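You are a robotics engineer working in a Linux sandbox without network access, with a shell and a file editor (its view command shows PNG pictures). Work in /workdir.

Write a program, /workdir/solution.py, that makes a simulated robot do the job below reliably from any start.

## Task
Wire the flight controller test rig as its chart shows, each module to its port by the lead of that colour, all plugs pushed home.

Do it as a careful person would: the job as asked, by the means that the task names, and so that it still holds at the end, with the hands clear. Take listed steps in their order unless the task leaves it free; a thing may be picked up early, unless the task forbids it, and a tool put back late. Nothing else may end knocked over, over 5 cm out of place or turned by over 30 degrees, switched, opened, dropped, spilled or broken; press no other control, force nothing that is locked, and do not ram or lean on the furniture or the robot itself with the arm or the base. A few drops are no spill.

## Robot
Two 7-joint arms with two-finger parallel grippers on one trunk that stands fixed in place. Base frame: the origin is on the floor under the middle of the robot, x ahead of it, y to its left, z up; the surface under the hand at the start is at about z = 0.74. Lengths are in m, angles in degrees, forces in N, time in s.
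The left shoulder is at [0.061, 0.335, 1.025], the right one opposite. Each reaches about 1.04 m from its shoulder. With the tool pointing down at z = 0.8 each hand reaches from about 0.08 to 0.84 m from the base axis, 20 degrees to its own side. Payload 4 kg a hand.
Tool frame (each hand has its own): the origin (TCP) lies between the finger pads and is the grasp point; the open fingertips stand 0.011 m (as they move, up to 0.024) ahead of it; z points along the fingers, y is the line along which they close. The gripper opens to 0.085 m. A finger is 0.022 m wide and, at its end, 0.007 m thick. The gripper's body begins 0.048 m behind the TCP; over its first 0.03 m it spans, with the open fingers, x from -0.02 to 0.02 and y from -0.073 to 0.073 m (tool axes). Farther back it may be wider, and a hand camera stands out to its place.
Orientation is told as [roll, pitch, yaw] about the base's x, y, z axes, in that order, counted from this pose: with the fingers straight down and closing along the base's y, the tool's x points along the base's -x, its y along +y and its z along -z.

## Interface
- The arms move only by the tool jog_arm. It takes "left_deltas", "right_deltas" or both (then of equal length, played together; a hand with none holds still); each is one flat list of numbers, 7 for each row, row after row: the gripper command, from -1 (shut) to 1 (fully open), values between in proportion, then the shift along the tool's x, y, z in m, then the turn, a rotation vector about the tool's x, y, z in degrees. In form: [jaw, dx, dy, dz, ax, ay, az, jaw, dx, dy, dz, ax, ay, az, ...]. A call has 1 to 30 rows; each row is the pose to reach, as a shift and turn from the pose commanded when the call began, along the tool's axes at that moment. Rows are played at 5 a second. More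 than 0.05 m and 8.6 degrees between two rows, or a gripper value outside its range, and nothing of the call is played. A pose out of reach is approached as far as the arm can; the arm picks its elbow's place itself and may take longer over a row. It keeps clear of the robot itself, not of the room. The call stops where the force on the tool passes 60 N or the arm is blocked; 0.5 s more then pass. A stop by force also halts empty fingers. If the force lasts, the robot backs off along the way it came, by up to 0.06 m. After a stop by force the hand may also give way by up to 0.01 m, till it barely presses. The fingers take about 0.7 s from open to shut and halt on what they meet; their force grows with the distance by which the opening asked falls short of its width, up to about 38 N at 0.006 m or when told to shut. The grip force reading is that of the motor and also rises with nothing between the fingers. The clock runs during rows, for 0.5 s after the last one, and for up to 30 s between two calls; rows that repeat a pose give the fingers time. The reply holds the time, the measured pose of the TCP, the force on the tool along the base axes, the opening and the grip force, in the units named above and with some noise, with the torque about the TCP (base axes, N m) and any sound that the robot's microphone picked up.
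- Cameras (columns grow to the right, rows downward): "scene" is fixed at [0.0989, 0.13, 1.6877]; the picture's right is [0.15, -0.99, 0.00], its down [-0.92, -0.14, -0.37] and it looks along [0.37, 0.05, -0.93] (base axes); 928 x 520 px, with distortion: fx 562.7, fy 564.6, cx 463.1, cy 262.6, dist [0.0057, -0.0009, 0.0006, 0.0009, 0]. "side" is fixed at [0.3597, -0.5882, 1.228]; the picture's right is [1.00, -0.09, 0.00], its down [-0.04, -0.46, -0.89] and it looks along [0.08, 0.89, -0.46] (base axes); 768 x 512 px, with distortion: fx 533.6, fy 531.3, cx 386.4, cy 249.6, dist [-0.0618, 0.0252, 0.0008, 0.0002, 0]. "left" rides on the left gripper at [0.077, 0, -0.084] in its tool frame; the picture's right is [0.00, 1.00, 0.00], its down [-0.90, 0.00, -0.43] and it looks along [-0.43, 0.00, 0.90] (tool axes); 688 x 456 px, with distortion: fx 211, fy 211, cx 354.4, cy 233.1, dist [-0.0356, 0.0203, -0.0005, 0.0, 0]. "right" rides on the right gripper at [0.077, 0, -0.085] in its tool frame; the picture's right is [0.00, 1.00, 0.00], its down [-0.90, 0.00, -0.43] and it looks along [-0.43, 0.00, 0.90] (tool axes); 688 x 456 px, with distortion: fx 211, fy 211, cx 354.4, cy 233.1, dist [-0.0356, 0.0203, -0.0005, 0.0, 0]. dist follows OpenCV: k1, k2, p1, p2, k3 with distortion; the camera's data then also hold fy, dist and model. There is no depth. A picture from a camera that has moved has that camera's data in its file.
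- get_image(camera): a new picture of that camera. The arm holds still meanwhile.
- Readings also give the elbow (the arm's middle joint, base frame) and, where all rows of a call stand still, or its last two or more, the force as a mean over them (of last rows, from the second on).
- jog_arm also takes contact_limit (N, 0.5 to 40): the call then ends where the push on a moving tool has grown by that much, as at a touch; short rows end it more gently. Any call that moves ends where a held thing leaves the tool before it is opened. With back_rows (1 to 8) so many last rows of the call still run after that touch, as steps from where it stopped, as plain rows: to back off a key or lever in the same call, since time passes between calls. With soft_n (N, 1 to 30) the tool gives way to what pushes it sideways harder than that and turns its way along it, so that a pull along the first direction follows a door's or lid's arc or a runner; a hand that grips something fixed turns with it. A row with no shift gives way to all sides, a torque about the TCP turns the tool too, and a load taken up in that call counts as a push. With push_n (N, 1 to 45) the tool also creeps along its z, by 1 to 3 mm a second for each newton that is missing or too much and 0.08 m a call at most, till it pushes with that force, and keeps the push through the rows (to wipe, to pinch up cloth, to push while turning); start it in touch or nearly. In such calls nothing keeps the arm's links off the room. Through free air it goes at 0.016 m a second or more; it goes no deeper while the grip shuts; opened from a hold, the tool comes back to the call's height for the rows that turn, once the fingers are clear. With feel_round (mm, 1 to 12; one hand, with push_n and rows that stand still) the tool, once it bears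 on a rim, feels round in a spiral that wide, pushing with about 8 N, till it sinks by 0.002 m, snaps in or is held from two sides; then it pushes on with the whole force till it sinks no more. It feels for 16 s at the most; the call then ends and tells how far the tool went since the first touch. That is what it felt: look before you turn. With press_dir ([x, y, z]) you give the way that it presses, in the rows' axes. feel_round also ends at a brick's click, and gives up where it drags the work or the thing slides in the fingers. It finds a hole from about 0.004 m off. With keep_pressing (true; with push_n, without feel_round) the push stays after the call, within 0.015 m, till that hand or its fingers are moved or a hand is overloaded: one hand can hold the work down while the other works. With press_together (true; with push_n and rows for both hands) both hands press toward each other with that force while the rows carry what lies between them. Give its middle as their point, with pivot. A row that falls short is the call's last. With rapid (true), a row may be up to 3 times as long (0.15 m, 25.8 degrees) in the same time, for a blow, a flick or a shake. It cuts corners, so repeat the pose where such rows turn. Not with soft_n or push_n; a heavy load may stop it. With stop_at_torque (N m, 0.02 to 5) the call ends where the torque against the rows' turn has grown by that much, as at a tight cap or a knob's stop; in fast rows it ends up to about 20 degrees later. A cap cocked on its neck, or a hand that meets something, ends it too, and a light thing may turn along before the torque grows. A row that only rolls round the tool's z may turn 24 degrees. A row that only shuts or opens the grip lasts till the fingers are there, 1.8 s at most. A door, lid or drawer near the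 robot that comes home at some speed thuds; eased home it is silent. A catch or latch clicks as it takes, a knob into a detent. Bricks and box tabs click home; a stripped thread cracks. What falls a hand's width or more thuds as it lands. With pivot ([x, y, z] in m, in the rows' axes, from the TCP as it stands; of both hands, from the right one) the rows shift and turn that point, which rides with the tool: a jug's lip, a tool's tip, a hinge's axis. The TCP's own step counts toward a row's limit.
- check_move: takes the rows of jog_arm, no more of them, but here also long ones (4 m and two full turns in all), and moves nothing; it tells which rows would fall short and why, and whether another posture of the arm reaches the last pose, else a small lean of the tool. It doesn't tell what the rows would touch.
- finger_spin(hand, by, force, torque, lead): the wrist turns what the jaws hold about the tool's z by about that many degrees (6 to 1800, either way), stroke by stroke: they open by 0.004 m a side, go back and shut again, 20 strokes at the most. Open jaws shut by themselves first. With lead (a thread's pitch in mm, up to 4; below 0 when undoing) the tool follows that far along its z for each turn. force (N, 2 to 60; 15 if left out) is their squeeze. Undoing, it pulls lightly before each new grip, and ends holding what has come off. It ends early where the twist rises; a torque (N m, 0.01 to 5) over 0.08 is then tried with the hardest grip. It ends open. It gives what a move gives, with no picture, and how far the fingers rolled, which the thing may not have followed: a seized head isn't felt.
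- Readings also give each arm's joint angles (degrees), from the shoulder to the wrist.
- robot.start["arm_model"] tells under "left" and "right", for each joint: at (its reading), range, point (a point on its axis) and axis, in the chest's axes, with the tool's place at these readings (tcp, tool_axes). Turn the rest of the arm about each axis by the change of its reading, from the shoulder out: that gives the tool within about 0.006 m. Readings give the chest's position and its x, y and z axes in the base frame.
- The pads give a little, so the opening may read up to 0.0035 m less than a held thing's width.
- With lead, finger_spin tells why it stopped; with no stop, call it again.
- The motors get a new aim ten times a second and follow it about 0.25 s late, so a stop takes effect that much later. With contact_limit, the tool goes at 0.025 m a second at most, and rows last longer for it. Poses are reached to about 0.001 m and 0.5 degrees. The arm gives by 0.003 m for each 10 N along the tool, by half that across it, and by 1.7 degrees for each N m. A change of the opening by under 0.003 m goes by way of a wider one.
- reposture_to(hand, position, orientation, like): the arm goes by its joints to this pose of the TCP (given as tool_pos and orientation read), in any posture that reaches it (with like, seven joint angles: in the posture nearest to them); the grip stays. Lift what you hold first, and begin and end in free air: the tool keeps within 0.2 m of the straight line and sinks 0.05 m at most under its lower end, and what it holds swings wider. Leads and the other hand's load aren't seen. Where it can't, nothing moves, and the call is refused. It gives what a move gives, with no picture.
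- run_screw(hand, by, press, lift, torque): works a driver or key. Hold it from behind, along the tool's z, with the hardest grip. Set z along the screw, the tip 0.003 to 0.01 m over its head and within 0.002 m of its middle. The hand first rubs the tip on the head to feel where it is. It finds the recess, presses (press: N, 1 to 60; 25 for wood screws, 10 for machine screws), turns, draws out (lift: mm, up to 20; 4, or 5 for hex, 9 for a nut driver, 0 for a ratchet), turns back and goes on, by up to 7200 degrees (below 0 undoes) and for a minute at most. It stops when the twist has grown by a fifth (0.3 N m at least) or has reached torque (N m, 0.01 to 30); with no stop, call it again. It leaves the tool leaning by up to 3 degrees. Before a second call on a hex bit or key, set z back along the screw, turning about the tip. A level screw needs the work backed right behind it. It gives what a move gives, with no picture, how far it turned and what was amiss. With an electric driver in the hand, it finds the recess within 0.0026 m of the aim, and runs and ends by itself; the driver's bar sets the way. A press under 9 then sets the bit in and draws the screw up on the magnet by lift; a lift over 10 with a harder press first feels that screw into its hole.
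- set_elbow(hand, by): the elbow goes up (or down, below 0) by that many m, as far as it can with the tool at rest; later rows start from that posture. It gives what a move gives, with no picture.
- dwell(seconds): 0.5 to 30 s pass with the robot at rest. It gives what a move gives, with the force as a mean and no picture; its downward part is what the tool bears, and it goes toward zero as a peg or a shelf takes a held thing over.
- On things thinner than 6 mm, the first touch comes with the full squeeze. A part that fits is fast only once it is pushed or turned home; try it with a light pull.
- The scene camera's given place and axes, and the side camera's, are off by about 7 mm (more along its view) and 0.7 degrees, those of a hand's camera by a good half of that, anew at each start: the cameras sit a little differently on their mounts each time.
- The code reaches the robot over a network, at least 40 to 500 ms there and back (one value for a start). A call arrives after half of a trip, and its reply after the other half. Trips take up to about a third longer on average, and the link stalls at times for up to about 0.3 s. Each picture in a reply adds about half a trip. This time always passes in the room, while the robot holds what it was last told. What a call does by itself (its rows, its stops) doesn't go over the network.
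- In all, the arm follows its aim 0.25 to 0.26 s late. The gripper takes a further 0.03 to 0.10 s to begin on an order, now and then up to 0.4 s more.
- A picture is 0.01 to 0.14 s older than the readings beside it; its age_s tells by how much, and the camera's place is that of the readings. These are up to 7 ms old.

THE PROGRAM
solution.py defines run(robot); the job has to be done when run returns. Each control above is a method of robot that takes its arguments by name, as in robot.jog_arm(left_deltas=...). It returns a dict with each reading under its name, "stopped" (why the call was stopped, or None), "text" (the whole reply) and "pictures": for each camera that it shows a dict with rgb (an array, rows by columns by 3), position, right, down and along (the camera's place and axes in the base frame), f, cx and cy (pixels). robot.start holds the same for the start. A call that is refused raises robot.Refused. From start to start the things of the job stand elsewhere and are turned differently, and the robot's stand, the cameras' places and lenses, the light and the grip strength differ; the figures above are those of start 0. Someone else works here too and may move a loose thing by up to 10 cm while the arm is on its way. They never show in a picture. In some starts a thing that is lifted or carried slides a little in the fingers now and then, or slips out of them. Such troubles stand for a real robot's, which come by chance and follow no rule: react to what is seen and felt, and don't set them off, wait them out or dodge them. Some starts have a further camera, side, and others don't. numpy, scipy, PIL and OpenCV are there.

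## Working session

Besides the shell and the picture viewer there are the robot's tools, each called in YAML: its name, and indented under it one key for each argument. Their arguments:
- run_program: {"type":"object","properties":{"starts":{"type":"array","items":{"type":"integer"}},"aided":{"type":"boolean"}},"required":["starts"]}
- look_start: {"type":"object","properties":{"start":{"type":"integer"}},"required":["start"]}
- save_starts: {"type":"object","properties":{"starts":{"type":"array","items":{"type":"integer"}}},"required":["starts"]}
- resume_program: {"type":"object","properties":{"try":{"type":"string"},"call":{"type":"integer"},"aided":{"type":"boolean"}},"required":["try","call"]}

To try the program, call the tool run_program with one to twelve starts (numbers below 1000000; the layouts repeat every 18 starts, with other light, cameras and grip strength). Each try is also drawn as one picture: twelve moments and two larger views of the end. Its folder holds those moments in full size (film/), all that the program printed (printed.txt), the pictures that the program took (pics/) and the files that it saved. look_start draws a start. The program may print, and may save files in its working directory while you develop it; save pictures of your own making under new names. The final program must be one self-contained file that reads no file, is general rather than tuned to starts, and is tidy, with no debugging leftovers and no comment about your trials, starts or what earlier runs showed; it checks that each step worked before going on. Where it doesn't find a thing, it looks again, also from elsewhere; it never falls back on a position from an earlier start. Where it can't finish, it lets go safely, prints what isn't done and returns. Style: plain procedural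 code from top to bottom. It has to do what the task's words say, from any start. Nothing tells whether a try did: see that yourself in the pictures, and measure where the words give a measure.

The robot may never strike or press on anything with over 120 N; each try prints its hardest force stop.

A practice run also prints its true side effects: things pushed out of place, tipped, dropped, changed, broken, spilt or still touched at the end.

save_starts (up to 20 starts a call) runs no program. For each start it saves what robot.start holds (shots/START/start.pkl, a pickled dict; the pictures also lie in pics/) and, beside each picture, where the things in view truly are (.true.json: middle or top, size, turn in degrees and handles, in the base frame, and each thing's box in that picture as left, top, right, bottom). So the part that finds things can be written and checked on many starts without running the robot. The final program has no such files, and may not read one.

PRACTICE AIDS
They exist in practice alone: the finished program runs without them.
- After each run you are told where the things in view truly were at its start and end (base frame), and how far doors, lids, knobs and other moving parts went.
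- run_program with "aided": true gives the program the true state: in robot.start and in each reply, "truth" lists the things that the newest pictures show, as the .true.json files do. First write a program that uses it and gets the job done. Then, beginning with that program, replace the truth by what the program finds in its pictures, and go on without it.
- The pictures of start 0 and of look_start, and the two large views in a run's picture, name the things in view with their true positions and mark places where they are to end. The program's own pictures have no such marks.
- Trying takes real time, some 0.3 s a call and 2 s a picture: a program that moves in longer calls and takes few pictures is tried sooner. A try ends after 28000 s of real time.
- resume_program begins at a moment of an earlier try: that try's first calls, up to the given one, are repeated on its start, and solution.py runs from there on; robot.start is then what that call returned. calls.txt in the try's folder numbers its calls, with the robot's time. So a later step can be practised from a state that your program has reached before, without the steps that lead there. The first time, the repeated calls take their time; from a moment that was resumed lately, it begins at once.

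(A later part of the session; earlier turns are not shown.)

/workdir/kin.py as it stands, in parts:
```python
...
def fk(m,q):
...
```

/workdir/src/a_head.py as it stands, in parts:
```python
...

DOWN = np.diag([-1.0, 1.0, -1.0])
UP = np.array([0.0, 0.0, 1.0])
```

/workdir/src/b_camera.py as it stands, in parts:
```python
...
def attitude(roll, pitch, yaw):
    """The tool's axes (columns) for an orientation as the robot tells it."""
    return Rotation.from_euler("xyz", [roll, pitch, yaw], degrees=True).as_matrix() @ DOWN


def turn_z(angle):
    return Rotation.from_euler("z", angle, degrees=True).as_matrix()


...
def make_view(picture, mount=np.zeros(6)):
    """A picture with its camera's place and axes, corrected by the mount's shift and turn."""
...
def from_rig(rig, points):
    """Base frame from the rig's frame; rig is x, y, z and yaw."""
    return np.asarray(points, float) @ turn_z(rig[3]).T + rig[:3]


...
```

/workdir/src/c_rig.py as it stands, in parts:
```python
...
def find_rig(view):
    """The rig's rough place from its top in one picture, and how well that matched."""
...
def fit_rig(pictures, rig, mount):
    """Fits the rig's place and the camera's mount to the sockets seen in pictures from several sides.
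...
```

View /workdir/tmp/m.png

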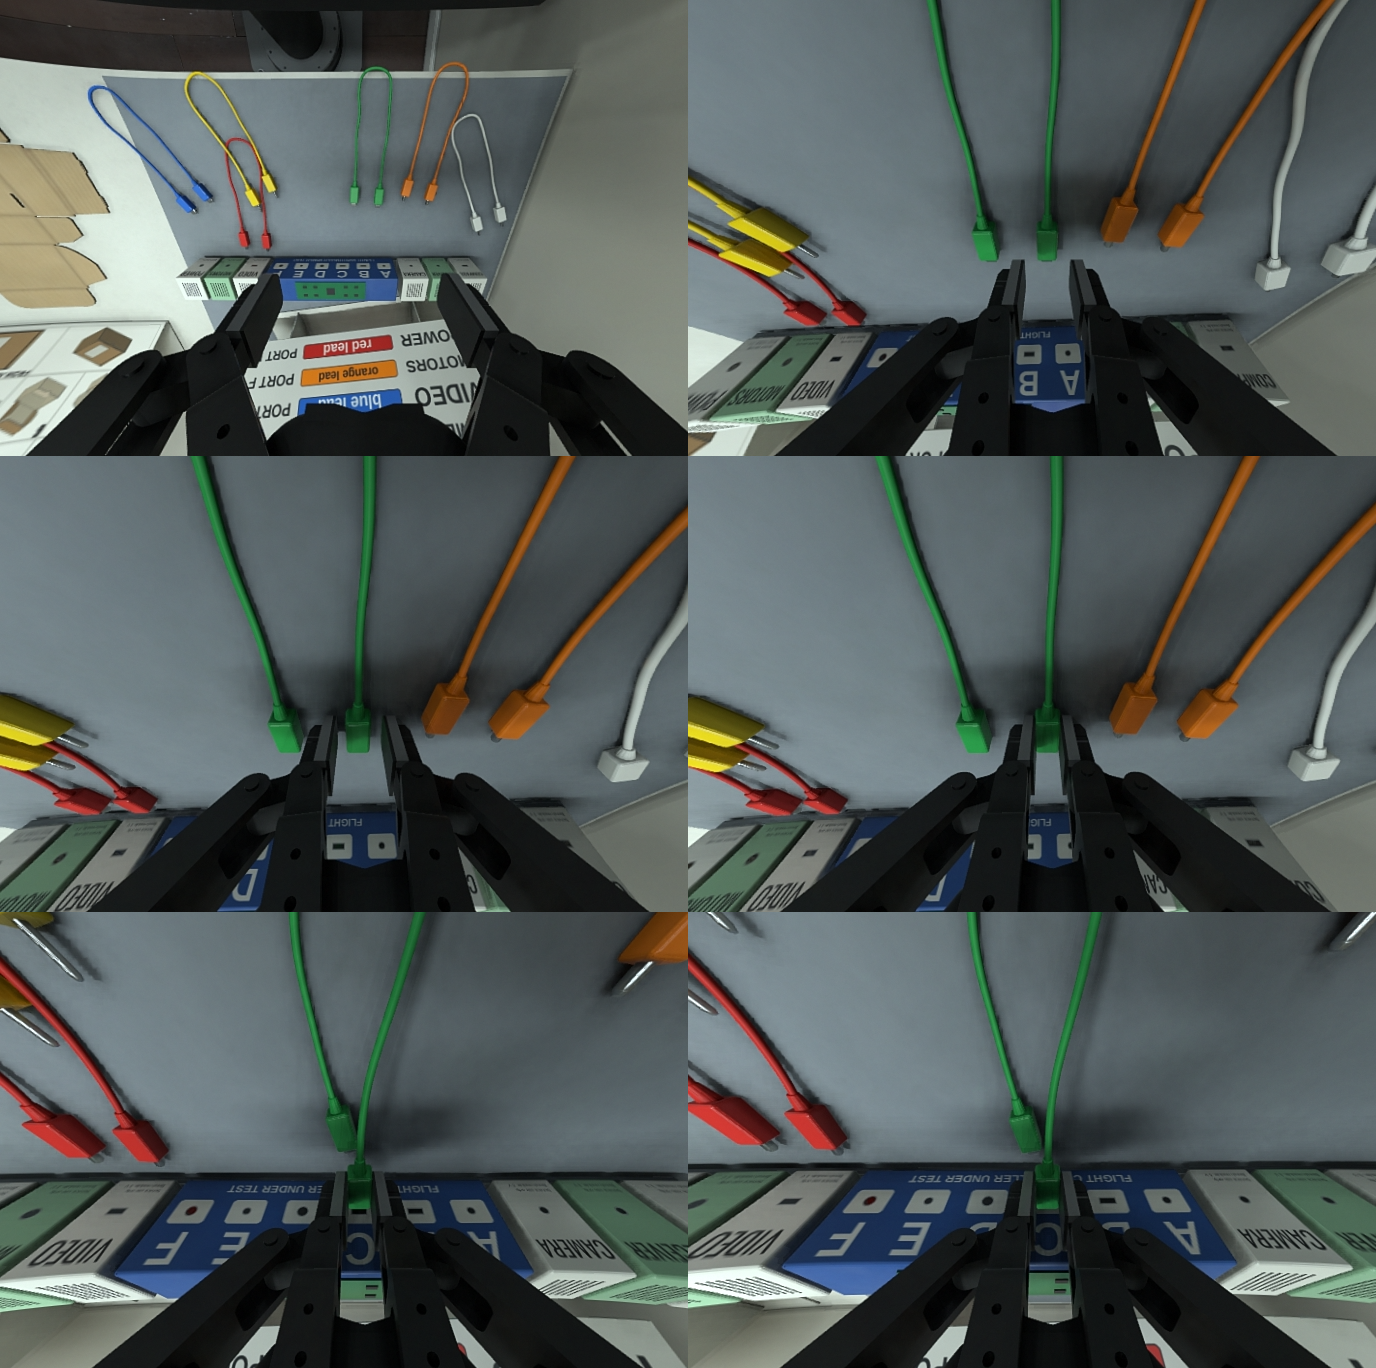

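```bash
cd /workdir && python3 -c "
import pickle,numpy as np
a=pickle.load(open('runs/003_start0/shots.pkl','rb'))
for k in a: print(k,a[k]['last']['left_tool_pos'],a[k]['last']['left_orientation'],a[k]['last']['left_joint angles'],a[k]['last']['clock'])
for s in range(18):
    e=pickle.load(open(f'shots/{s}/start.pkl','rb')); print(s,e['left_tool_pos'],e['left_orientation'],e['right_tool_pos'],e['right_orientation'],e['right_elbow'],list(e['pictures']))
print(e.keys()); print(e['arm_model']['left']['range'])
"; cat t3.py; cat runs/003_start0/calls.txt | head -20 | cut -c1-250
```

```text
ov [0.3997, 0.2002, 1.0202] [0.0, -0.2, 0.2] [82.2, 27.1, 89.3, 102.8, 152.2, -78.1, 12.9] 16.2
b0 [0.4787, 0.1509, 0.8311] [-0.1, -14.6, 0.0] [69.9, 44.4, 64.9, 117.6, 118.9, -40.5, 30.2] 20.8
b1 [0.4891, 0.3312, 0.811] [0.0, -14.6, 0.0] [39.3, 40.8, 57.6, 124.6, 107.7, -37.0, 69.0] 25.0
b2 [0.4895, 0.3295, 0.8093] [0.2, -4.9, 29.8] [44.1, 50.5, 67.7, 114.0, 120.8, -53.6, 23.6] 29.1
b3 [0.4903, 0.1995, 0.8095] [-0.2, -29.8, -35.1] [40.8, 39.1, 46.3, 133.5, 72.4, -42.2, 128.2] 34.2
b4 [0.4893, 0.1006, 0.7991] [14.8, 0.0, -0.2] [70.5, 64.2, 69.4, 89.6, 132.9, -69.8, 4.9] 39.5
b5 [0.4896, 0.0493, 0.8097] [0.2, -29.9, 34.6] [92.0, 73.4, 82.8, 101.3, 121.9, -54.3, -34.4] 43.7
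b6 [0.4883, -0.0411, 0.8085] [-0.1, -14.8, 0.0] [82.8, 61.5, 69.2, 93.5, 118.9, -55.3, 0.2] 47.8
b7 [0.4884, -0.0398, 0.8089] [0.0, -4.8, -30.3] [72.3, 58.1, 60.3, 86.0, 124.5, -63.2, 28.8] 51.7
0 [0.4306, 0.4015, 1.0696] [0.0, 0.0, 0.0] [0.376, -0.0052, 1.1005] [0.0, -0.1, 0.1] [0.1589, -0.2333, 1.4235] ['scene', 'right', 'left', 'side']
1 [0.336, 0.4269, 1.1084] [0.0, 0.0, 0.0] [0.4521, 0.0842, 1.0665] [0.1, -0.1, 0.0] [0.2387, -0.1446, 1.3585] ['scene', 'right', 'left', 'side']
2 [0.4176, 0.414, 1.117] [0.0, -0.1, 0.0] [0.3755, -0.0228, 1.0453] [0.0, -0.1, 0.0] [0.1619, -0.2444, 1.4213] ['scene', 'right', 'left', 'side']
3 [0.3874, 0.4935, 1.122] [0.1, -0.2, 0.0] [0.3759, 0.0145, 1.0332] [0.0, 0.0, 0.0] [0.1742, -0.2163, 1.4111] ['scene', 'right', 'left', 'side']
4 [0.2536, 0.2778, 1.0222] [0.0, 0.0, 0.0] [0.376, -0.0139, 1.1182] [0.0, 0.0, 0.0] [0.1561, -0.2413, 1.4229] ['scene', 'right', 'left', 'side']
5 [0.3229, 0.4813, 1.0772] [0.0, 0.0, 0.0] [0.3712, 0.0594, 1.0861] [0.0, 0.0, 0.0] [0.1733, -0.1834, 1.4045] ['scene', 'right', 'left', 'side']
6 [0.3301, 0.3201, 1.0235] [0.0, 0.0, 0.0] [0.4956, -0.52, 1.0218] [0.0, 0.0, 0.0] [0.2587, -0.3219, 1.3958] ['scene', 'right', 'left', 'side']
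7 [0.4166, 0.4156, 1.1219] [0.0, -0.1, 0.0] [0.3727, -0.0487, 1.1001] [0.1, 0.0, 0.0] [0.1428, -0.2619, 1.4312] ['scene', 'right', 'left', 'side']
8 [0.4407, 0.3746, 1.1009] [0.0, 0.0, 0.0] [0.3754, -0.0243, 1.1173] [0.0, 0.0, 0.0] [0.1528, -0.2419, 1.4283] ['scene', 'right', 'left', 'side']
9 [0.3314, 0.3188, 1.0337] [0.0, -0.1, 0.0] [0.3759, 0.0157, 1.0627] [0.0, 0.0, 0.0] [0.1641, -0.211, 1.4165] ['scene', 'right', 'left', 'side']
10 [0.2568, 0.3816, 1.0413] [0.0, 0.0, 0.0] [0.3714, 0.061, 1.0825] [0.1, 0.0, 0.0] [0.1777, -0.1872, 1.4034] ['scene', 'right', 'left', 'side']
11 [0.3112, 0.3389, 1.0857] [0.0, 0.0, 0.1] [0.3753, -0.0253, 1.0657] [0.0, 0.0, 0.0] [0.1635, -0.2477, 1.425] ['scene', 'right', 'left', 'side']
12 [0.4511, 0.483, 1.1179] [0.1, -0.1, 0.0] [0.3749, 0.0301, 1.0832] [0.0, 0.0, 0.0] [0.1679, -0.2046, 1.4103] ['scene', 'right', 'left', 'side']
13 [0.3333, 0.3168, 1.0404] [0.0, -0.1, 0.0] [0.3746, 0.0335, 1.0377] [0.0, 0.0, 0.0] [0.169, -0.2002, 1.4078] ['scene', 'right', 'left', 'side']
14 [0.4051, 0.4789, 1.1223] [0.0, -0.1, 0.0] [0.3697, 0.0706, 0.9921] [0.0, 0.0, 0.0] [0.1884, -0.1689, 1.394] ['scene', 'right', 'left', 'side']
15 [0.4872, 0.3953, 1.0973] [0.0, -0.1, 0.0] [0.3752, -0.025, 1.0507] [0.0, 0.0, 0.0] [0.1667, -0.2464, 1.4237] ['scene', 'right', 'left', 'side']
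16 [0.3741, 0.5032, 1.0415] [0.0, 0.0, 0.0] [0.3718, 0.0583, 1.0159] [0.0, 0.0, 0.0] [0.1892, -0.1848, 1.3989] ['scene', 'right', 'left', 'side']
17 [0.2941, 0.3536, 1.0243] [-0.1, -0.1, 0.0] [0.3759, -0.0157, 1.0285] [0.1, 0.0, 0.0] [0.1684, -0.2363, 1.4229] ['scene', 'right', 'left', 'side']
dict_keys(['stopped', 'text', 'clock', 'left_tool_pos', 'left_orientation', 'left_ft_force', 'left_moment', 'left_grip_width', 'left_grasp_force', 'left_joint angles', 'left_elbow', 'right_tool_pos', 'right_orientation', 'right_ft_force', 'right_moment', 'right_grip_width', 'right_grasp_force', 'right_joint angles', 'right_elbow', 'chest position', 'chest axes', 'pictures', 'arm_model'])
[[-175.0, 175.0], [-126.0, 126.0], [-175.0, 175.0], [2.0, 145.0], [-175.0, 175.0], [-117.0, 117.0], [-175.0, 175.0]]
import pickle,time,glob
exec(''.join(open(f).read() for f in ['src/a_head.py','src/b_camera.py','src/c_rig.py']))
np.set_printoptions(precision=4,suppress=True,linewidth=200)
d=pickle.load(open('runs/003_start0/shots.pkl','rb'))
t=time.time()
sc,rig=find_rig(make_view(d['ov']['pictures']['left'])); print(sc,rig,time.time()-t)
pics=[d[f'b{i}']['pictures']['left'] for i in range(8)]
d2=pickle.load(open('runs/002_start0/shots.pkl','rb'))
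for sel in (pics,pics[:4],pics[4:],pics[::2],pics[1::2],[d2[f'b{i}']['pictures']['left'] for i in range(7)]):
    t=time.time(); r,m,n,e=fit_rig(sel,rig,np.zeros(6)); print(r,m[:3]*1000,np.degrees(m[3:]),n,e,time.time()-t)
r,m,n,e=fit_rig(pics,rig,np.zeros(6))
np.save('tmp/cal0.npy',np.r_[r,m])
for p in pics:
    v=make_view(p,m)
    print({k:np.round(u-project(v,socket_point(r,k)),2).tolist() for k in SOCKETS if (u:=find_socket(v,r,k,0.003)) is not None})
v=make_view(pics[0],m)
out=[sample(v['rgb'],project(v,plane_grid(from_rig(r,[0.022,0,z]),[0,-1,0],[-1,0,0],0.3,0.04,0.0004))) for z in (0.074,0.076,0.078)]
v=make_view(d['ov']['pictures']['left'],m)
out+=[sample(v['rgb'],project(v,plane_grid(from_rig(r,[0.022,0,z]),[0,-1,0],[-1,0,0],0.3,0.04,0.0004))) for z in (0.076,)]
cv2.imwrite('tmp/z.png',np.vstack(out)[...,::-1])
for s in range(18):
    st=pickle.load(open(f'shots/{s}/start.pkl','rb'))
    print(s,[(c,round(a,2),b[[0,1,3]].round(3).tolist()) for c,p in st['pictures'].items() for a,b in [find_rig(make_view(p))]])
1 4.8 s jog_arm
2 16.2 s reposture_to
3 16.2 s get_image
4 18.6 s jog_arm
5 19.7 s dwell
6 20.8 s dwell
7 20.8 s get_image
8 22.9 s jog_arm
9 23.9 s dwell
10 25.0 s dwell
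11 25.1 s get_image
12 26.7 s jog_arm
13 28.0 s dwell
14 29.1 s dwell
15 29.1 s get_image
16 32.0 s jog_arm
17 33.1 s dwell
18 34.2 s dwell
19 34.2 s get_image
20 37.3 s jog_arm
```

```bash
cd /workdir && cat > src/d_motion.py <<'EOF'


# ---------------------------------------------------------------- moving the hands

def hand_axes(yaw, tilt=0.0):
    """The tool's axes with the fingers leaning forward by tilt, turned about the vertical by yaw."""
    return attitude(0.0, -tilt, yaw)


def pose(job, hand="left"):
    reading = job["reading"]
    return np.array(reading[hand + "_tool_pos"], float), attitude(*reading[hand + "_orientation"])


def jog(job, rows, hand="left", **options):
    """Plays rows of shift and turn with the hand's present opening. Returns why it stopped, or None."""
    jaw = float(np.clip(2 * job["opening"][hand] / FULL_OPENING - 1, -1, 1))
    flat = [float(value) for row in rows for value in (jaw, *row)]
    job["reading"] = job["robot"].jog_arm(**{hand + "_deltas": flat}, **options)
    job["heard"] += [line for line in job["reading"]["text"].splitlines() if line.startswith("heard")]
    return job["reading"]["stopped"]


def travel(job, goals, step=0.035, rest=1, hand="left", **options):
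    """Takes the hand through goals, each a place and axes, in straight lines. Returns whether nothing stopped it."""
    origin, frame = place, axes = pose(job, hand)
    path = []
    for goal, goal_axes in goals:
        turn = Rotation.from_matrix(axes.T @ goal_axes).as_rotvec(degrees=True)
        count = int(max(1, np.ceil(np.linalg.norm(goal - place) / step), np.ceil(np.linalg.norm(turn) / 7.5)))
        for part in np.arange(1, count + 1) / count:
            path.append((place + (goal - place) * part,
                         axes @ Rotation.from_rotvec(turn * part, degrees=True).as_matrix()))
        place, axes = goal, goal_axes
    path += path[-1:] * rest
    for first in range(0, len(path), 30):
        piece = path[first:first + 30]
        rows = [[*(frame.T @ (place - origin)), *Rotation.from_matrix(frame.T @ axes).as_rotvec(degrees=True)]
                for place, axes in piece]
        if jog(job, rows, hand, **options):
            return False
        origin, frame = piece[-1]
    return True


def settle(job, place, axes, within=0.0005, tries=3):
    """Corrects what the left hand is still off from a pose. Returns the distance that is left."""
    for _ in range(tries):
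        now, now_axes = pose(job)
        if np.linalg.norm(now - place) < within and Rotation.from_matrix(now_axes.T @ axes).magnitude() < 0.008:
            break
        travel(job, [(place, axes)])
    return float(np.linalg.norm(pose(job)[0] - place))


def set_opening(job, opening):
    """Opens or shuts the left hand where it stands and returns the width reached."""
    job["opening"]["left"] = opening
    jog(job, [np.zeros(6)])
    return job["reading"]["left_grip_width"]


def take_picture(job):
    return job["robot"].get_image(camera="left")["pictures"]["left"]


def take_view(job):
    return make_view(take_picture(job), job["mount"])
EOF
cat > src/e_survey.py <<'EOF'


# ---------------------------------------------------------------- getting ready

def make_room(job):
    """Parks the right hand and brings the left arm into a posture in which its wrist can turn far both ways."""
    place = pose(job, "right")[0]
    travel(job, [(np.array([0.38, place[1], 1.1]), hand_axes(0)), (np.array([0.3, -0.52, 1.1]), hand_axes(0))],
           step=0.045, hand="right")
    job["reading"] = job["robot"].reposture_to(hand="left", position=[0.40, 0.2, 1.02], orientation=[0, 0, 0],
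                                               like=WORKING_POSTURE)


def rig_pose(job, ahead, left, height, yaw=0.0, tilt=0.0):
    """A pose of the hand told in the rig's frame."""
    return from_rig(job["rig"], [ahead, left, height]), hand_axes(job["rig"][3] + yaw, tilt)


def measure_rig(job):
    """Finds the rig from above, then measures it and the hand camera's mount on its sockets from nearby."""
    for left in (0.2, 0.05, 0.3):
        travel(job, [(np.array([0.40, left, 1.02]), hand_axes(0))])
        score, job["rig"] = find_rig(take_view(job))
        if score > 0.45:
            break
    else:
        return False
    pictures = []
    for looks in ([(-0.10, 0.0, 0.09, 0, 20)],
                  [(-0.065, 0.16, 0.07, 25, 5), (-0.06, 0.08, 0.07, -30, 15), (-0.06, -0.06, 0.07, 35, 25),
                   (-0.06, -0.19, 0.07, 0, 15), (-0.065, -0.17, 0.07, -30, 5)]):
        for look in looks:
            travel(job, [rig_pose(job, *look)], rest=3)
            pictures.append(take_picture(job))
        job["rig"], job["mount"], count, miss = fit_rig(pictures, job["rig"], job["mount"])
        print("rig", job["rig"].round(4), "mount", job["mount"].round(4), count, miss)
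    return count >= 15 and miss < 0.35
EOF
python3 - <<'EOF'
import re
s=open('/workdir/src/a_head.py').read()
s=s.replace('DOWN = np.diag','FULL_OPENING = 0.085\nWORKING_POSTURE = [82, 28, 90, 103, 151, -79, 14]\n\nDOWN = np.diag')
open('/workdir/src/a_head.py','w').write(s)
EOF
cat > src/z_dev.py <<'EOF'


import pickle as _pickle, time as _time, traceback as _tb
_LOG = []
class _Proxy:
    def __init__(self, robot):
        self._r = robot; self.start = robot.start; self.Refused = robot.Refused; self.n = 0
    def __getattr__(self, name):
        f = getattr(self._r, name)
        def call(**kw):
            self.n += 1
            try:
                r = f(**kw)
            except Exception as e:
                _LOG.append((self.n, name, kw, {'refused': str(e)})); print('REFUSED', name, str(e)[:300]); raise
            e = dict(r)
            if e.get('pictures'):
                e['pictures'] = {c: {k: (cv2.imencode('.png', v, [cv2.IMWRITE_PNG_COMPRESSION, 1])[1] if k == 'rgb' else v) for k, v in p.items()} for c, p in e['pictures'].items()}
            _LOG.append((self.n, name, kw, e))
            if r.get('truth'): self.truth = r['truth']
            return r
        return call
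_run = run
_print = print
def print(*a, **k):
    _LOG.append((_P[0].n, 'print', a, None)); _print('[%d]' % _P[0].n, *a, **k)
_P = [None]
def run(robot):
    _P[0] = _Proxy(robot); t = _time.time()
    np.set_printoptions(precision=4, suppress=True, linewidth=200)
    try:
        _run(_P[0])
    except Exception:
        _print(_tb.format_exc())
    finally:
        _pickle.dump(_LOG, open('log.pkl', 'wb')); _print('real time', round(_time.time() - t))
EOF
cat > src/x_collect.py <<'EOF'


def run(robot):
    job = {"robot": robot, "reading": robot.start, "opening": {"left": FULL_OPENING, "right": FULL_OPENING},
           "heard": [], "mount": np.zeros(6), "rig": None}
    make_room(job)
    print(job["reading"]["left_joint angles"], job["reading"]["right_tool_pos"], job["reading"]["stopped"])
    print(measure_rig(job))
    job["opening"]["left"] = 0.026
    travel(job, [rig_pose(job, -0.1, -0.1, 0.15), rig_pose(job, -0.10, 0, 0.24)], rest=2)
    take_picture(job)
    plugs = [t for t in (robot.truth["things"] if isinstance(robot.truth, dict) else robot.truth) if t["name"].endswith("plug")]
    plugs.sort(key=lambda t: -t["centre"][1])
    for t in plugs[1::2]:
        yaw = t["yaw"] + 90
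        tilt = 0 if t["centre"][0] < 0.40 else 10
        p = np.array(t["centre"]) - turn_z(yaw)[:, 0] * 0.01; p[2] = 0.74 + 0.075
        travel(job, [(p, hand_axes(yaw, tilt))], rest=2)
        print(t["name"], p, yaw, pose(job)[0] - p, job["reading"]["left_joint angles"], job["reading"]["stopped"])
        take_picture(job)
EOF
cat src/a_head.py src/b_camera.py src/c_rig.py src/d_motion.py src/e_survey.py src/x_collect.py src/z_dev.py > solution.py && python3 -c "import ast;ast.parse(open('solution.py').read())"; python3 -c "
import pickle
a=pickle.load(open('runs/003_start0/shots.pkl','rb'));t=a['ov']['truth'];print(type(t),str(t)[:300])"
```

```text
<class 'list'> [{'name': 'green lead', 'centre': [0.319, 0.224, 0.742], 'corners': [[0.251, 0.21, 0.742], [0.401, 0.197, 0.746], [0.404, 0.239, 0.746], [0.251, 0.243, 0.742]], 'top_z': 0.746}, {'name': 'green plug', 'centre': [0.423, 0.238, 0.746], 'size': [0.014, 0.013, 0.044], 'yaw': -94.0, 'tilt': 90, 'foot_top
```

run_program:
  starts: [1,2,3]
  aided: true

```text
start 1: the program ran to its end; ended at 56 s after 28 calls; force stops 0; side effects: none; picture: runs/007_start1/film.png
truly, at the start (base frame, m): green lead middle [0.352, 0.254, 0.742]; green plug middle [0.457, 0.264, 0.746], turned -96.0 degrees; green plug middle [0.452, 0.222, 0.746], turned -96.0 degrees; yellow lead middle [0.346, 0.089, 0.742]; yellow plug middle [0.454, 0.096, 0.746], turned -97.0 degrees; yellow plug middle [0.449, 0.054, 0.746], turned -97.0 degrees; white lead middle [0.248, 0.321, 0.74]; white plug middle [0.355, 0.341, 0.746], turned -90.0 degrees; white plug middle [0.355, 0.299, 0.746], turned -90.0 degrees; blue lead middle [0.394, -0.039, 0.742]; blue plug middle [0.486, 0.012, 0.746], turned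 -72.0 degrees; blue plug middle [0.498, -0.028, 0.746], turned -72.0 degrees; orange lead middle [0.393, 0.389, 0.742]; orange plug middle [0.489, 0.435, 0.746], turned -76.0 degrees; orange plug middle [0.499, 0.394, 0.746], turned -76.0 degrees; red lead middle [0.4, 0.151, 0.742]
truly, at the end (base frame, m): green lead middle [0.352, 0.254, 0.742]; green plug middle [0.457, 0.264, 0.746], turned -96.0 degrees; green plug middle [0.452, 0.222, 0.746], turned -96.0 degrees; yellow lead middle [0.346, 0.089, 0.742]; yellow plug middle [0.454, 0.096, 0.746], turned -97.0 degrees; yellow plug middle [0.449, 0.054, 0.746], turned -97.0 degrees; white lead middle [0.248, 0.321, 0.74]; white plug middle [0.355, 0.341, 0.746], turned -90.0 degrees; white plug middle [0.355, 0.299, 0.746], turned -90.0 degrees; blue lead middle [0.394, -0.039, 0.742]; blue plug middle [0.486, 0.012, 0.746], turned -72.0 degrees; blue plug middle [0.498, -0.028, 0.746], turned -72.0 degrees; orange lead middle [0.393, 0.389, 0.742]; orange plug middle [0.489, 0.435, 0.746], turned -76.0 degrees; orange plug middle [0.499, 0.394, 0.746], turned -76.0 degrees; red lead middle [0.4, 0.151, 0.742]
[2] [81.7, 27.2, 88.7, 102.6, 152.3, -78.2, 12.9] [0.2981, -0.5249, 1.0993] None
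[6] rig [0.5397 0.2086 0.7427 0.2649] mount [-0.     -0.0017  0.0017  0.0015 -0.0076 -0.0078] 10 0.043514076437554915
[16] rig [ 0.5479  0.2056  0.7394 -0.0568] mount [-0.0017 -0.0006  0.0107 -0.0095 -0.0113 -0.0033] 42 0.16845256069887923
[16] True
[19] orange plug [0.4893 0.3916 0.815 ] 14.0 [-0.0015  0.0001 -0.0005] [35.8, 47.2, 66.8, 118.8, 114.8, -48.3, 54.6] None
[21] white plug [0.345 0.299 0.815] 0.0 [ 0.0017  0.0012 -0.0006] [54.8, 39.2, 71.0, 135.5, 123.1, -45.6, 57.7] None
[23] green plug [0.4421 0.223  0.815 ] -6.0 [-0.0006 -0.0006 -0.0005] [60.9, 42.5, 65.1, 125.7, 114.4, -42.4, 53.8] None
[25] yellow plug [0.4391 0.0552 0.815 ] -7.0 [-0.002  -0.0008  0.0011] [81.0, 51.2, 67.5, 111.2, 119.2, -50.3, 22.2] None
[27] blue plug [ 0.4885 -0.0311  0.815 ] 18.0 [0.0035 0.0009 0.0006] [79.6, 63.3, 71.4, 87.3, 122.2, -65.0, -19.8] None
real time 69

start 2: the program ran to its end; ended at 48 s after 28 calls; force stops 0; side effects: none; picture: runs/007_start2/film.png
truly, at the start (base frame, m): green lead middle [0.411, 0.146, 0.742]; green plug middle [0.496, 0.211, 0.746], turned -63.0 degrees; green plug middle [0.511, 0.172, 0.746], turned -65.0 degrees; yellow lead middle [0.347, 0.032, 0.743]; yellow plug middle [0.455, 0.036, 0.746], turned -99.0 degrees; yellow plug middle [0.449, -0.006, 0.747], turned -99.0 degrees; white lead middle [0.44, 0.426, 0.742]; white plug middle [0.541, 0.464, 0.746], turned -81.0 degrees; white plug middle [0.548, 0.423, 0.746], turned -81.0 degrees; blue lead middle [0.443, -0.005, 0.742]; blue plug middle [0.547, 0.008, 0.746], turned -95.0 degrees; blue plug middle [0.544, -0.034, 0.746], turned -95.0 degrees; orange lead middle [0.366, 0.295, 0.742]; orange plug middle [0.469, 0.321, 0.746], turned -87.0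 degrees; orange plug middle [0.471, 0.279, 0.746], turned -87.0 degrees; red lead middle [0.399, 0.071, 0.744]
truly, at the end (base frame, m): green lead middle [0.411, 0.146, 0.742]; green plug middle [0.496, 0.211, 0.746], turned -63.0 degrees; green plug middle [0.511, 0.172, 0.746], turned -65.0 degrees; yellow lead middle [0.347, 0.032, 0.743]; yellow plug middle [0.455, 0.036, 0.746], turned -99.0 degrees; yellow plug middle [0.449, -0.006, 0.747], turned -99.0 degrees; white lead middle [0.44, 0.426, 0.742]; white plug middle [0.541, 0.464, 0.746], turned -81.0 degrees; white plug middle [0.548, 0.423, 0.746], turned -81.0 degrees; blue lead middle [0.443, -0.005, 0.742]; blue plug middle [0.547, 0.008, 0.746], turned -95.0 degrees; blue plug middle [0.544, -0.034, 0.746], turned -95.0 degrees; orange lead middle [0.366, 0.295, 0.742]; orange plug middle [0.469, 0.321, 0.746], turned -87.0 degrees; orange plug middle [0.471, 0.279, 0.746], turned -87.0 degrees; red lead middle [0.399, 0.071, 0.744]
[2] [88.5, -14.0, 78.9, 125.0, 21.2, 26.2, -157.0] [0.2977, -0.5204, 1.1012] stopped (left hand): the arm was blocked (upper arm on something outside); the commanded pose is now the measured one
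[6] rig [ 0.5985  0.1494  0.7379 -0.0851] mount [ 0.      0.0014 -0.0014 -0.0016  0.002   0.002 ] 9 0.05397660951400837
[16] rig [ 0.5982  0.1552  0.7403 -0.0366] mount [ 0.0057  0.0022 -0.0031 -0.0051  0.0026  0.0016] 40 0.15701193903327565
[16] True
[19] white plug [0.5381 0.4214 0.815 ] 9.0 [-0.0024  0.0002 -0.001 ] [34.2, 65.7, 84.8, 109.6, -77.6, 73.0, -114.9] None
[21] orange plug [0.461  0.2785 0.815 ] 3.0 [0.0001 0.0013 0.0003] [59.2, 63.5, 89.6, 124.6, -77.1, 70.1, -118.0] None
[23] green plug [0.5019 0.1678 0.815 ] 25.0 [ 0.0008 -0.0001  0.0024] [69.9, 79.9, 100.4, 108.4, -79.4, 87.0, -164.9] None
[25] blue plug [0.537  0.0089 0.815 ] -5.0 [-0.0021 -0.0009 -0.0002] [75.0, 80.1, 96.4, 89.5, -84.0, 87.1, -159.5] None
[27] blue plug [ 0.534  -0.0331  0.815 ] -5.0 [ 0.0005  0.0002 -0.0014] [76.2, 80.9, 96.3, 83.2, -83.8, 87.5, -167.1] None
real time 65

start 3: the program ran to its end; ended at 49 s after 28 calls; force stops 0; side effects: none; picture: runs/007_start3/film.png
truly, at the start (base frame, m): green lead middle [0.361, 0.344, 0.743]; green plug middle [0.461, 0.314, 0.746], turned -116.0 degrees; green plug middle [0.441, 0.278, 0.746], turned -116.0 degrees; yellow lead middle [0.342, 0.092, 0.742]; yellow plug middle [0.436, 0.139, 0.746], turned -67.0 degrees; yellow plug middle [0.452, 0.101, 0.746], turned -67.0 degrees; white lead middle [0.271, 0.451, 0.742]; white plug middle [0.369, 0.498, 0.746], turned -76.0 degrees; white plug middle [0.38, 0.457, 0.746], turned -76.0 degrees; blue lead middle [0.258, 0.014, 0.741]; blue plug middle [0.35, 0.065, 0.746], turned -73.0 degrees; blue plug middle [0.362, 0.025, 0.746], turned -73.0 degrees; orange lead middle [0.332, 0.375, 0.743]; orange plug middle [0.435, 0.404, 0.746], turned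 -86.0 degrees; orange plug middle [0.437, 0.365, 0.747], turned -84.0 degrees; red lead middle [0.398, 0.169, 0.742]
truly, at the end (base frame, m): green lead middle [0.361, 0.344, 0.743]; green plug middle [0.461, 0.314, 0.746], turned -116.0 degrees; green plug middle [0.441, 0.278, 0.746], turned -116.0 degrees; yellow lead middle [0.342, 0.092, 0.742]; yellow plug middle [0.436, 0.139, 0.746], turned -67.0 degrees; yellow plug middle [0.452, 0.101, 0.746], turned -67.0 degrees; white lead middle [0.271, 0.451, 0.742]; white plug middle [0.369, 0.498, 0.746], turned -76.0 degrees; white plug middle [0.38, 0.457, 0.746], turned -76.0 degrees; blue lead middle [0.258, 0.014, 0.741]; blue plug middle [0.35, 0.065, 0.746], turned -73.0 degrees; blue plug middle [0.362, 0.025, 0.746], turned -73.0 degrees; orange lead middle [0.332, 0.375, 0.743]; orange plug middle [0.435, 0.404, 0.746], turned -86.0 degrees; orange plug middle [0.437, 0.365, 0.747], turned -84.0 degrees; red lead middle [0.398, 0.169, 0.742]
[2] [81.6, 26.7, 88.2, 102.6, 152.7, -78.1, 12.6] [0.2981, -0.5206, 1.1028] None
[6] rig [ 0.5394  0.257   0.7406 -0.0773] mount [-0.     -0.0004  0.0004  0.0005 -0.0024 -0.0025] 10 0.06183496560934376
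[16] rig [0.5471 0.2554 0.739  0.0292] mount [-0.0019  0.0022  0.0076 -0.0071 -0.0013 -0.0037] 41 0.15504062386275233
[16] True
[19] white plug [0.3703 0.4546 0.815 ] 14.0 [-0.0022  0.0004  0.0032] [21.9, 39.1, 64.0, 127.1, 128.9, -46.6, 62.5] None
[21] orange plug [0.4271 0.364  0.815 ] 6.0 [ 0.0016  0.0009 -0.0009] [35.8, 35.9, 57.7, 130.6, 115.5, -34.5, 64.0] None
[23] green plug [0.432  0.2824 0.815 ] -26.0 [-0.0032  0.0013 -0.0002] [39.7, 32.8, 49.3, 129.3, 119.1, -33.9, 82.3] None
[25] yellow plug [0.4428 0.0971 0.815 ] 23.0 [ 0.0005 -0.0036 -0.0014] [83.4, 65.7, 85.5, 111.2, 111.2, -67.7, 1.7] None
[27] blue plug [0.3524 0.0221 0.815 ] 17.0 [0.0017 0.0014 0.0022] [91.7, 62.5, 83.2, 110.4, 114.2, -74.9, -3.5] None
real time 69
```

View /workdir/runs/007_start2/film.png

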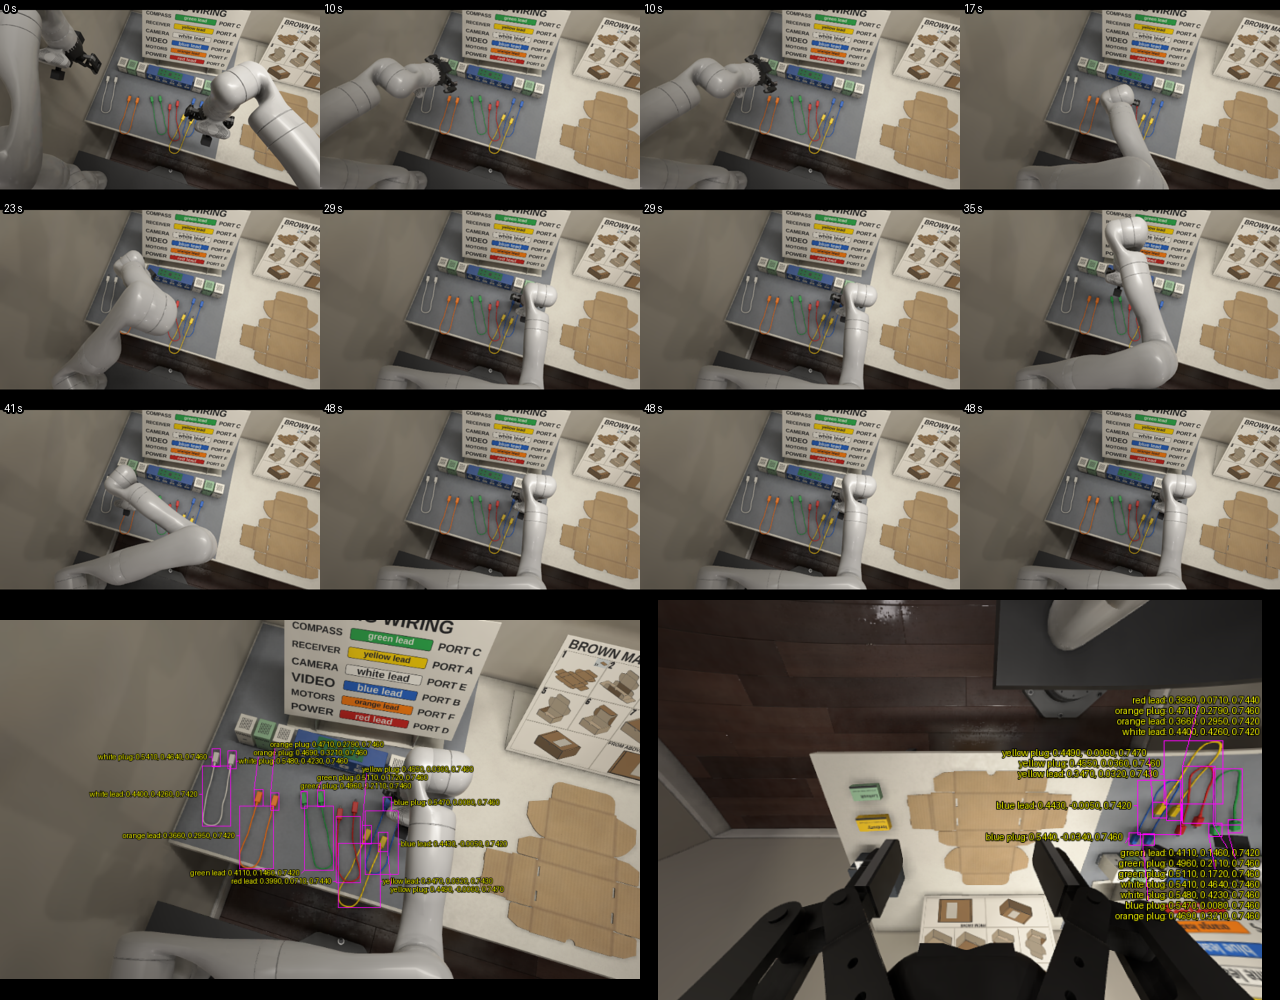

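```bash
cd /workdir && python3 kin.py | head -18; python3 -c "
import pickle
L=pickle.load(open('runs/007_start2/log.pkl','rb'))
print(L[1][3]['text'])
import numpy as np
d=pickle.load(open('shots/0/start.pkl','rb'))
for k,v in d['arm_model']['left'].items(): print(k,v)
"
```

```text
0 [12.9, 9.7, 28.9, 92.5, -4.7, 79.1, -163.4] [46.8, 19.2, 1.8, 73.0, -0.6, 87.7, 135.0]
1 [-21.9, -2.7, -2.1, 97.7, -0.1, 85.0, -160.2] [46.9, 37.5, 1.2, 49.4, -0.8, 93.1, 134.0]
2 [34.1, 9.5, 57.6, 87.0, -8.0, 87.8, -156.6] [42.2, 18.6, -2.7, 84.1, 0.9, 77.2, 135.1]
3 [4.8, 7.1, 36.9, 86.1, -4.3, 88.0, -148.0] [47.3, 22.5, 0.0, 80.5, 0.0, 77.0, 132.7]
4 [45.6, -15.5, 22.8, 122.9, 6.2, 71.5, 154.5] [44.9, 18.3, 0.1, 71.0, -0.1, 90.6, 135.2]
5 [-27.0, -0.8, 3.1, 101.6, 0.0, 79.2, -149.9] [54.7, 25.9, 6.1, 65.5, -2.7, 88.7, 130.8]
6 [-98.3, -25.0, -70.2, 112.6, -24.1, 77.5, -144.5] [4.7, 27.9, 45.8, 81.6, -20.0, 78.8, -138.4]
7 [9.1, 7.0, 26.7, 85.7, -3.1, 88.0, -162.5] [42.9, 14.7, 1.5, 79.4, -0.4, 85.9, 138.6]
8 [13.0, 9.6, 24.3, 86.4, -4.0, 84.8, -168.6] [44.3, 17.2, 0.6, 72.7, -0.2, 90.0, 136.3]
9 [-108.9, -39.6, -61.8, 111.1, -34.3, 90.3, -126.4] [50.5, 21.8, 4.8, 76.1, -1.8, 82.2, 134.1]
10 [-63.9, -17.1, -34.0, 118.1, -9.7, 76.4, -146.6] [52.2, 26.1, 1.7, 65.8, -0.8, 88.0, 129.3]
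11 [-90.1, -22.9, -57.6, 105.3, -19.2, 87.6, -144.5] [40.5, 17.9, -4.6, 81.4, 1.4, 80.8, 134.8]
12 [20.9, 20.9, 63.9, 77.8, -18.7, 92.4, -139.4] [51.7, 22.9, 4.9, 70.6, -1.9, 86.5, 132.9]
13 [-108.7, -39.5, -61.5, 109.8, -34.0, 91.4, -127.1] [51.8, 24.1, 4.4, 77.2, -1.8, 78.8, 132.6]
14 [-6.4, 8.2, 20.6, 83.9, -2.9, 88.3, -153.1] [52.7, 29.1, 0.9, 77.6, -0.4, 73.2, 128.2]
15 [33.0, 23.8, 65.3, 79.2, -21.5, 90.2, -149.8] [40.3, 18.3, -5.0, 83.6, 1.6, 78.2, 134.6]
16 [2.0, 8.2, 36.2, 99.8, -5.1, 73.5, -144.6] [50.7, 27.2, -0.6, 76.4, 0.3, 76.4, 128.7]
17 [-90.5, -21.9, -58.4, 116.9, -19.3, 75.8, -141.0] [42.8, 19.8, -2.7, 85.5, 0.9, 74.6, 134.5]
clock: 10.1
left_tool_pos: [0.4844, 0.2931, 1.0131]
left_orientation: [18.4, -27.7, -49.9]
left_ft_force: [-0.5, 0.0, 0.6]
left_moment: [0.0, 0.01, 0.0]
left_grip_width: 0.0854
left_grasp_force: 0.1
left_joint angles: [88.5, -14.0, 78.9, 125.0, 21.2, 26.2, -157.0]
left_elbow: [0.0685, 0.4256, 1.4334]
right_tool_pos: [0.2977, -0.5204, 1.1012]
right_orientation: [0.0, -0.1, 0.0]
right_ft_force: [0.0, -0.2, 0.1]
right_moment: [-0.01, -0.05, 0.0]
right_grip_width: 0.085
right_grasp_force: 0.2
right_joint angles: [73.2, -38.8, 62.9, 98.9, 34.4, 99.2, 169.8]
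right_elbow: [-0.0058, -0.5803, 1.3586]
the left upper arm leant on something, up to 70 N
chest position: [0.0001, 0.0004, 1.0249]
chest axes: [[1.0, 0.0, 0.0], [0.0, 1.0, -0.0001], [0.0, 0.0001, 1.0]]
hardest press of base, trunk or arm so far: 63 N
stops so far: 1
stopped (left hand): the arm was blocked (upper arm on something outside); the commanded pose is now the measured one
at [12.87, 9.65, 28.94, 92.46, -4.74, 79.1, -163.39]
range [[-175.0, 175.0], [-126.0, 126.0], [-175.0, 175.0], [2.0, 145.0], [-175.0, 175.0], [-117.0, 117.0], [-175.0, 175.0]]
point [[0.06, 0.33, -0.1284], [0.0612, 0.3352, 0.0], [0.097, 0.3336, 0.2074], [0.1331, 0.3196, 0.4143], [0.3309, 0.3721, 0.3744], [0.4307, 0.4017, 0.3544], [0.4307, 0.4015, 0.1869]]
axis [[0.0, 0.0, -1.0], [0.2227, 0.9749, 0.0], [0.1634, -0.0373, 0.9858], [-0.2702, 0.9594, 0.0811], [0.9409, 0.281, -0.189], [-0.2861, 0.9582, 0.0], [0.0001, 0.0, -1.0]]
slides [False, False, False, False, False, False, False]
tcp [0.4308, 0.4015, 0.0449]
tool_axes [[-1.0, -0.0003, -0.0001], [-0.0003, 1.0, 0.0], [0.0001, 0.0, -1.0]]
```

```bash
cd /workdir && cat > t4.py <<'EOF'
from kin import *
np.set_printoptions(precision=3,suppress=True,linewidth=200)
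m=pickle.load(open('shots/0/start.pkl','rb'))['arm_model']['left']
Q0=[np.array(pickle.load(open(f'shots/{s}/start.pkl','rb'))['left_joint angles']) for s in range(18)]
qT=np.array([82, 28, 90, 103, 151, -79, 14.])
def ev(ws):
    out=[]
    for a,b in zip(ws[:-1],ws[1:]):
        for t in np.linspace(0,1,21):
            P,R,pts=fk(m,a+(b-a)*t)
            cam=P+R@[0.1,0,-0.084]
            out.append([pts[3][1]+0.07,pts[5][1]+0.06,max(P[1]+0.075,cam[1]+0.03),P[2],P[0],P[1]])
    return np.array(out)
if __name__=='__main__':
  for name,f in [('direct',lambda q:[q,qT]),('via',lambda q:[q,np.array([50,0,15,95,0,85,q[6]]),np.array([82,28,75,103,60,0,-70]),qT]),('via2',lambda q:[q,np.array([60,10,30,100,0,70,np.clip(q[6],-140,140)]),qT])]:
    print(name)
    for s,q in enumerate(Q0):
        o=ev(f(q)); i=o[:,4].argmax()
        print(s,'start',o[0,:3],'max',o[:,:3].max(0),'zmin %.3f'%o[:,3].min(),'far',o[i,[4,5,3]])
EOF
python3 t4.py
```

```text
direct
0 start [0.389 0.461 0.476] max [0.389 0.461 0.619] zmin 1.018 far [0.743 0.334 1.23 ]
1 start [0.397 0.488 0.502] max [0.407 0.489 0.675] zmin 1.018 far [0.726 0.347 1.2  ]
2 start [0.365 0.474 0.489] max [0.365 0.474 0.652] zmin 1.018 far [0.734 0.312 1.279]
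3 start [0.402 0.553 0.568] max [0.402 0.553 0.732] zmin 1.018 far [0.741 0.37  1.26 ]
4 start [0.483 0.338 0.353] max [0.483 0.338 0.401] zmin 1.017 far [0.645 0.181 1.165]
5 start [0.402 0.541 0.556] max [0.411 0.541 0.726] zmin 1.018 far [0.718 0.38  1.181]
6 start [0.217 0.38  0.395] max [0.407 0.485 0.652] zmin 1.012 far [0.685 0.344 1.183]
7 start [0.397 0.476 0.491] max [0.397 0.476 0.646] zmin 1.018 far [0.748 0.362 1.269]
8 start [0.389 0.435 0.449] max [0.389 0.435 0.595] zmin 1.018 far [0.752 0.319 1.253]
9 start [0.139 0.379 0.393] max [0.405 0.521 0.728] zmin 1.017 far [0.674 0.369 1.205]
10 start [0.289 0.441 0.456] max [0.406 0.498 0.682] zmin 1.012 far [0.677 0.397 1.16 ]
11 start [0.231 0.399 0.413] max [0.407 0.501 0.702] zmin 1.015 far [0.698 0.376 1.199]
12 start [0.353 0.543 0.558] max [0.353 0.543 0.729] zmin 1.018 far [0.75  0.377 1.307]
13 start [0.14  0.377 0.392] max [0.405 0.522 0.731] zmin 1.018 far [0.676 0.372 1.208]
14 start [0.413 0.539 0.554] max [0.413 0.539 0.713] zmin 1.018 far [0.752 0.354 1.244]
15 start [0.312 0.455 0.47 ] max [0.312 0.455 0.647] zmin 1.018 far [0.752 0.317 1.297]
16 start [0.404 0.563 0.578] max [0.404 0.563 0.727] zmin 1.018 far [0.723 0.36  1.196]
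17 start [0.238 0.414 0.428] max [0.407 0.497 0.676] zmin 1.011 far [0.679 0.352 1.158]
via
0 start [0.389 0.461 0.476] max [0.402 0.461 0.476] zmin 1.018 far [0.69  0.12  1.195]
1 start [0.397 0.488 0.502] max [0.408 0.488 0.502] zmin 1.018 far [0.69  0.12  1.195]
2 start [0.365 0.474 0.489] max [0.402 0.474 0.489] zmin 1.018 far [0.69  0.12  1.195]
3 start [0.402 0.553 0.568] max [0.402 0.553 0.568] zmin 1.018 far [0.69  0.12  1.195]
4 start [0.483 0.338 0.353] max [0.483 0.338 0.353] zmin 1.018 far [0.69  0.12  1.195]
5 start [0.402 0.541 0.556] max [0.406 0.541 0.556] zmin 1.018 far [0.69  0.12  1.195]
6 start [0.217 0.38  0.395] max [0.418 0.38  0.395] zmin 1.018 far [0.69  0.12  1.195]
7 start [0.397 0.476 0.491] max [0.402 0.476 0.491] zmin 1.018 far [0.69  0.12  1.195]
8 start [0.389 0.435 0.449] max [0.402 0.435 0.449] zmin 1.018 far [0.69  0.12  1.195]
9 start [0.139 0.379 0.393] max [0.424 0.379 0.393] zmin 1.018 far [0.69  0.12  1.195]
10 start [0.289 0.441 0.456] max [0.416 0.441 0.456] zmin 1.018 far [0.69  0.12  1.195]
11 start [0.231 0.399 0.413] max [0.418 0.399 0.413] zmin 1.018 far [0.69  0.12  1.195]
12 start [0.353 0.543 0.558] max [0.402 0.543 0.558] zmin 1.018 far [0.69  0.12  1.195]
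13 start [0.14  0.377 0.392] max [0.424 0.377 0.392] zmin 1.018 far [0.69  0.12  1.195]
14 start [0.413 0.539 0.554] max [0.413 0.539 0.554] zmin 1.018 far [0.69  0.12  1.195]
15 start [0.312 0.455 0.47 ] max [0.402 0.455 0.47 ] zmin 1.018 far [0.69  0.12  1.195]
16 start [0.404 0.563 0.578] max [0.404 0.563 0.578] zmin 1.018 far [0.69  0.12  1.195]
17 start [0.238 0.414 0.428] max [0.417 0.414 0.428] zmin 1.018 far [0.69  0.12  1.195]
via2
0 start [0.389 0.461 0.476] max [0.389 0.461 0.476] zmin 1.018 far [0.692 0.13  1.199]
1 start [0.397 0.488 0.502] max [0.405 0.488 0.502] zmin 1.018 far [0.692 0.13  1.199]
2 start [0.365 0.474 0.489] max [0.365 0.474 0.489] zmin 1.018 far [0.692 0.13  1.199]
3 start [0.402 0.553 0.568] max [0.402 0.553 0.568] zmin 1.018 far [0.692 0.13  1.199]
4 start [0.483 0.338 0.353] max [0.483 0.338 0.353] zmin 1.018 far [0.692 0.13  1.2  ]
5 start [0.402 0.541 0.556] max [0.407 0.541 0.556] zmin 1.018 far [0.692 0.13  1.199]
6 start [0.217 0.38  0.395] max [0.407 0.38  0.395] zmin 1.018 far [0.692 0.13  1.199]
7 start [0.397 0.476 0.491] max [0.397 0.476 0.491] zmin 1.018 far [0.692 0.13  1.199]
8 start [0.389 0.435 0.449] max [0.389 0.435 0.449] zmin 1.018 far [0.692 0.13  1.199]
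9 start [0.139 0.379 0.393] max [0.411 0.393 0.393] zmin 1.018 far [0.692 0.13  1.199]
10 start [0.289 0.441 0.456] max [0.407 0.441 0.456] zmin 1.018 far [0.692 0.13  1.199]
11 start [0.231 0.399 0.413] max [0.407 0.399 0.413] zmin 1.018 far [0.692 0.13  1.199]
12 start [0.353 0.543 0.558] max [0.353 0.543 0.558] zmin 1.018 far [0.692 0.13  1.199]
13 start [0.14  0.377 0.392] max [0.411 0.394 0.392] zmin 1.018 far [0.692 0.13  1.199]
14 start [0.413 0.539 0.554] max [0.413 0.539 0.554] zmin 1.018 far [0.692 0.13  1.199]
15 start [0.312 0.455 0.47 ] max [0.337 0.455 0.47 ] zmin 1.018 far [0.692 0.13  1.199]
16 start [0.404 0.563 0.578] max [0.404 0.563 0.578] zmin 1.018 far [0.692 0.13  1.199]
17 start [0.238 0.414 0.428] max [0.406 0.414 0.428] zmin 1.018 far [0.692 0.13  1.199]
```

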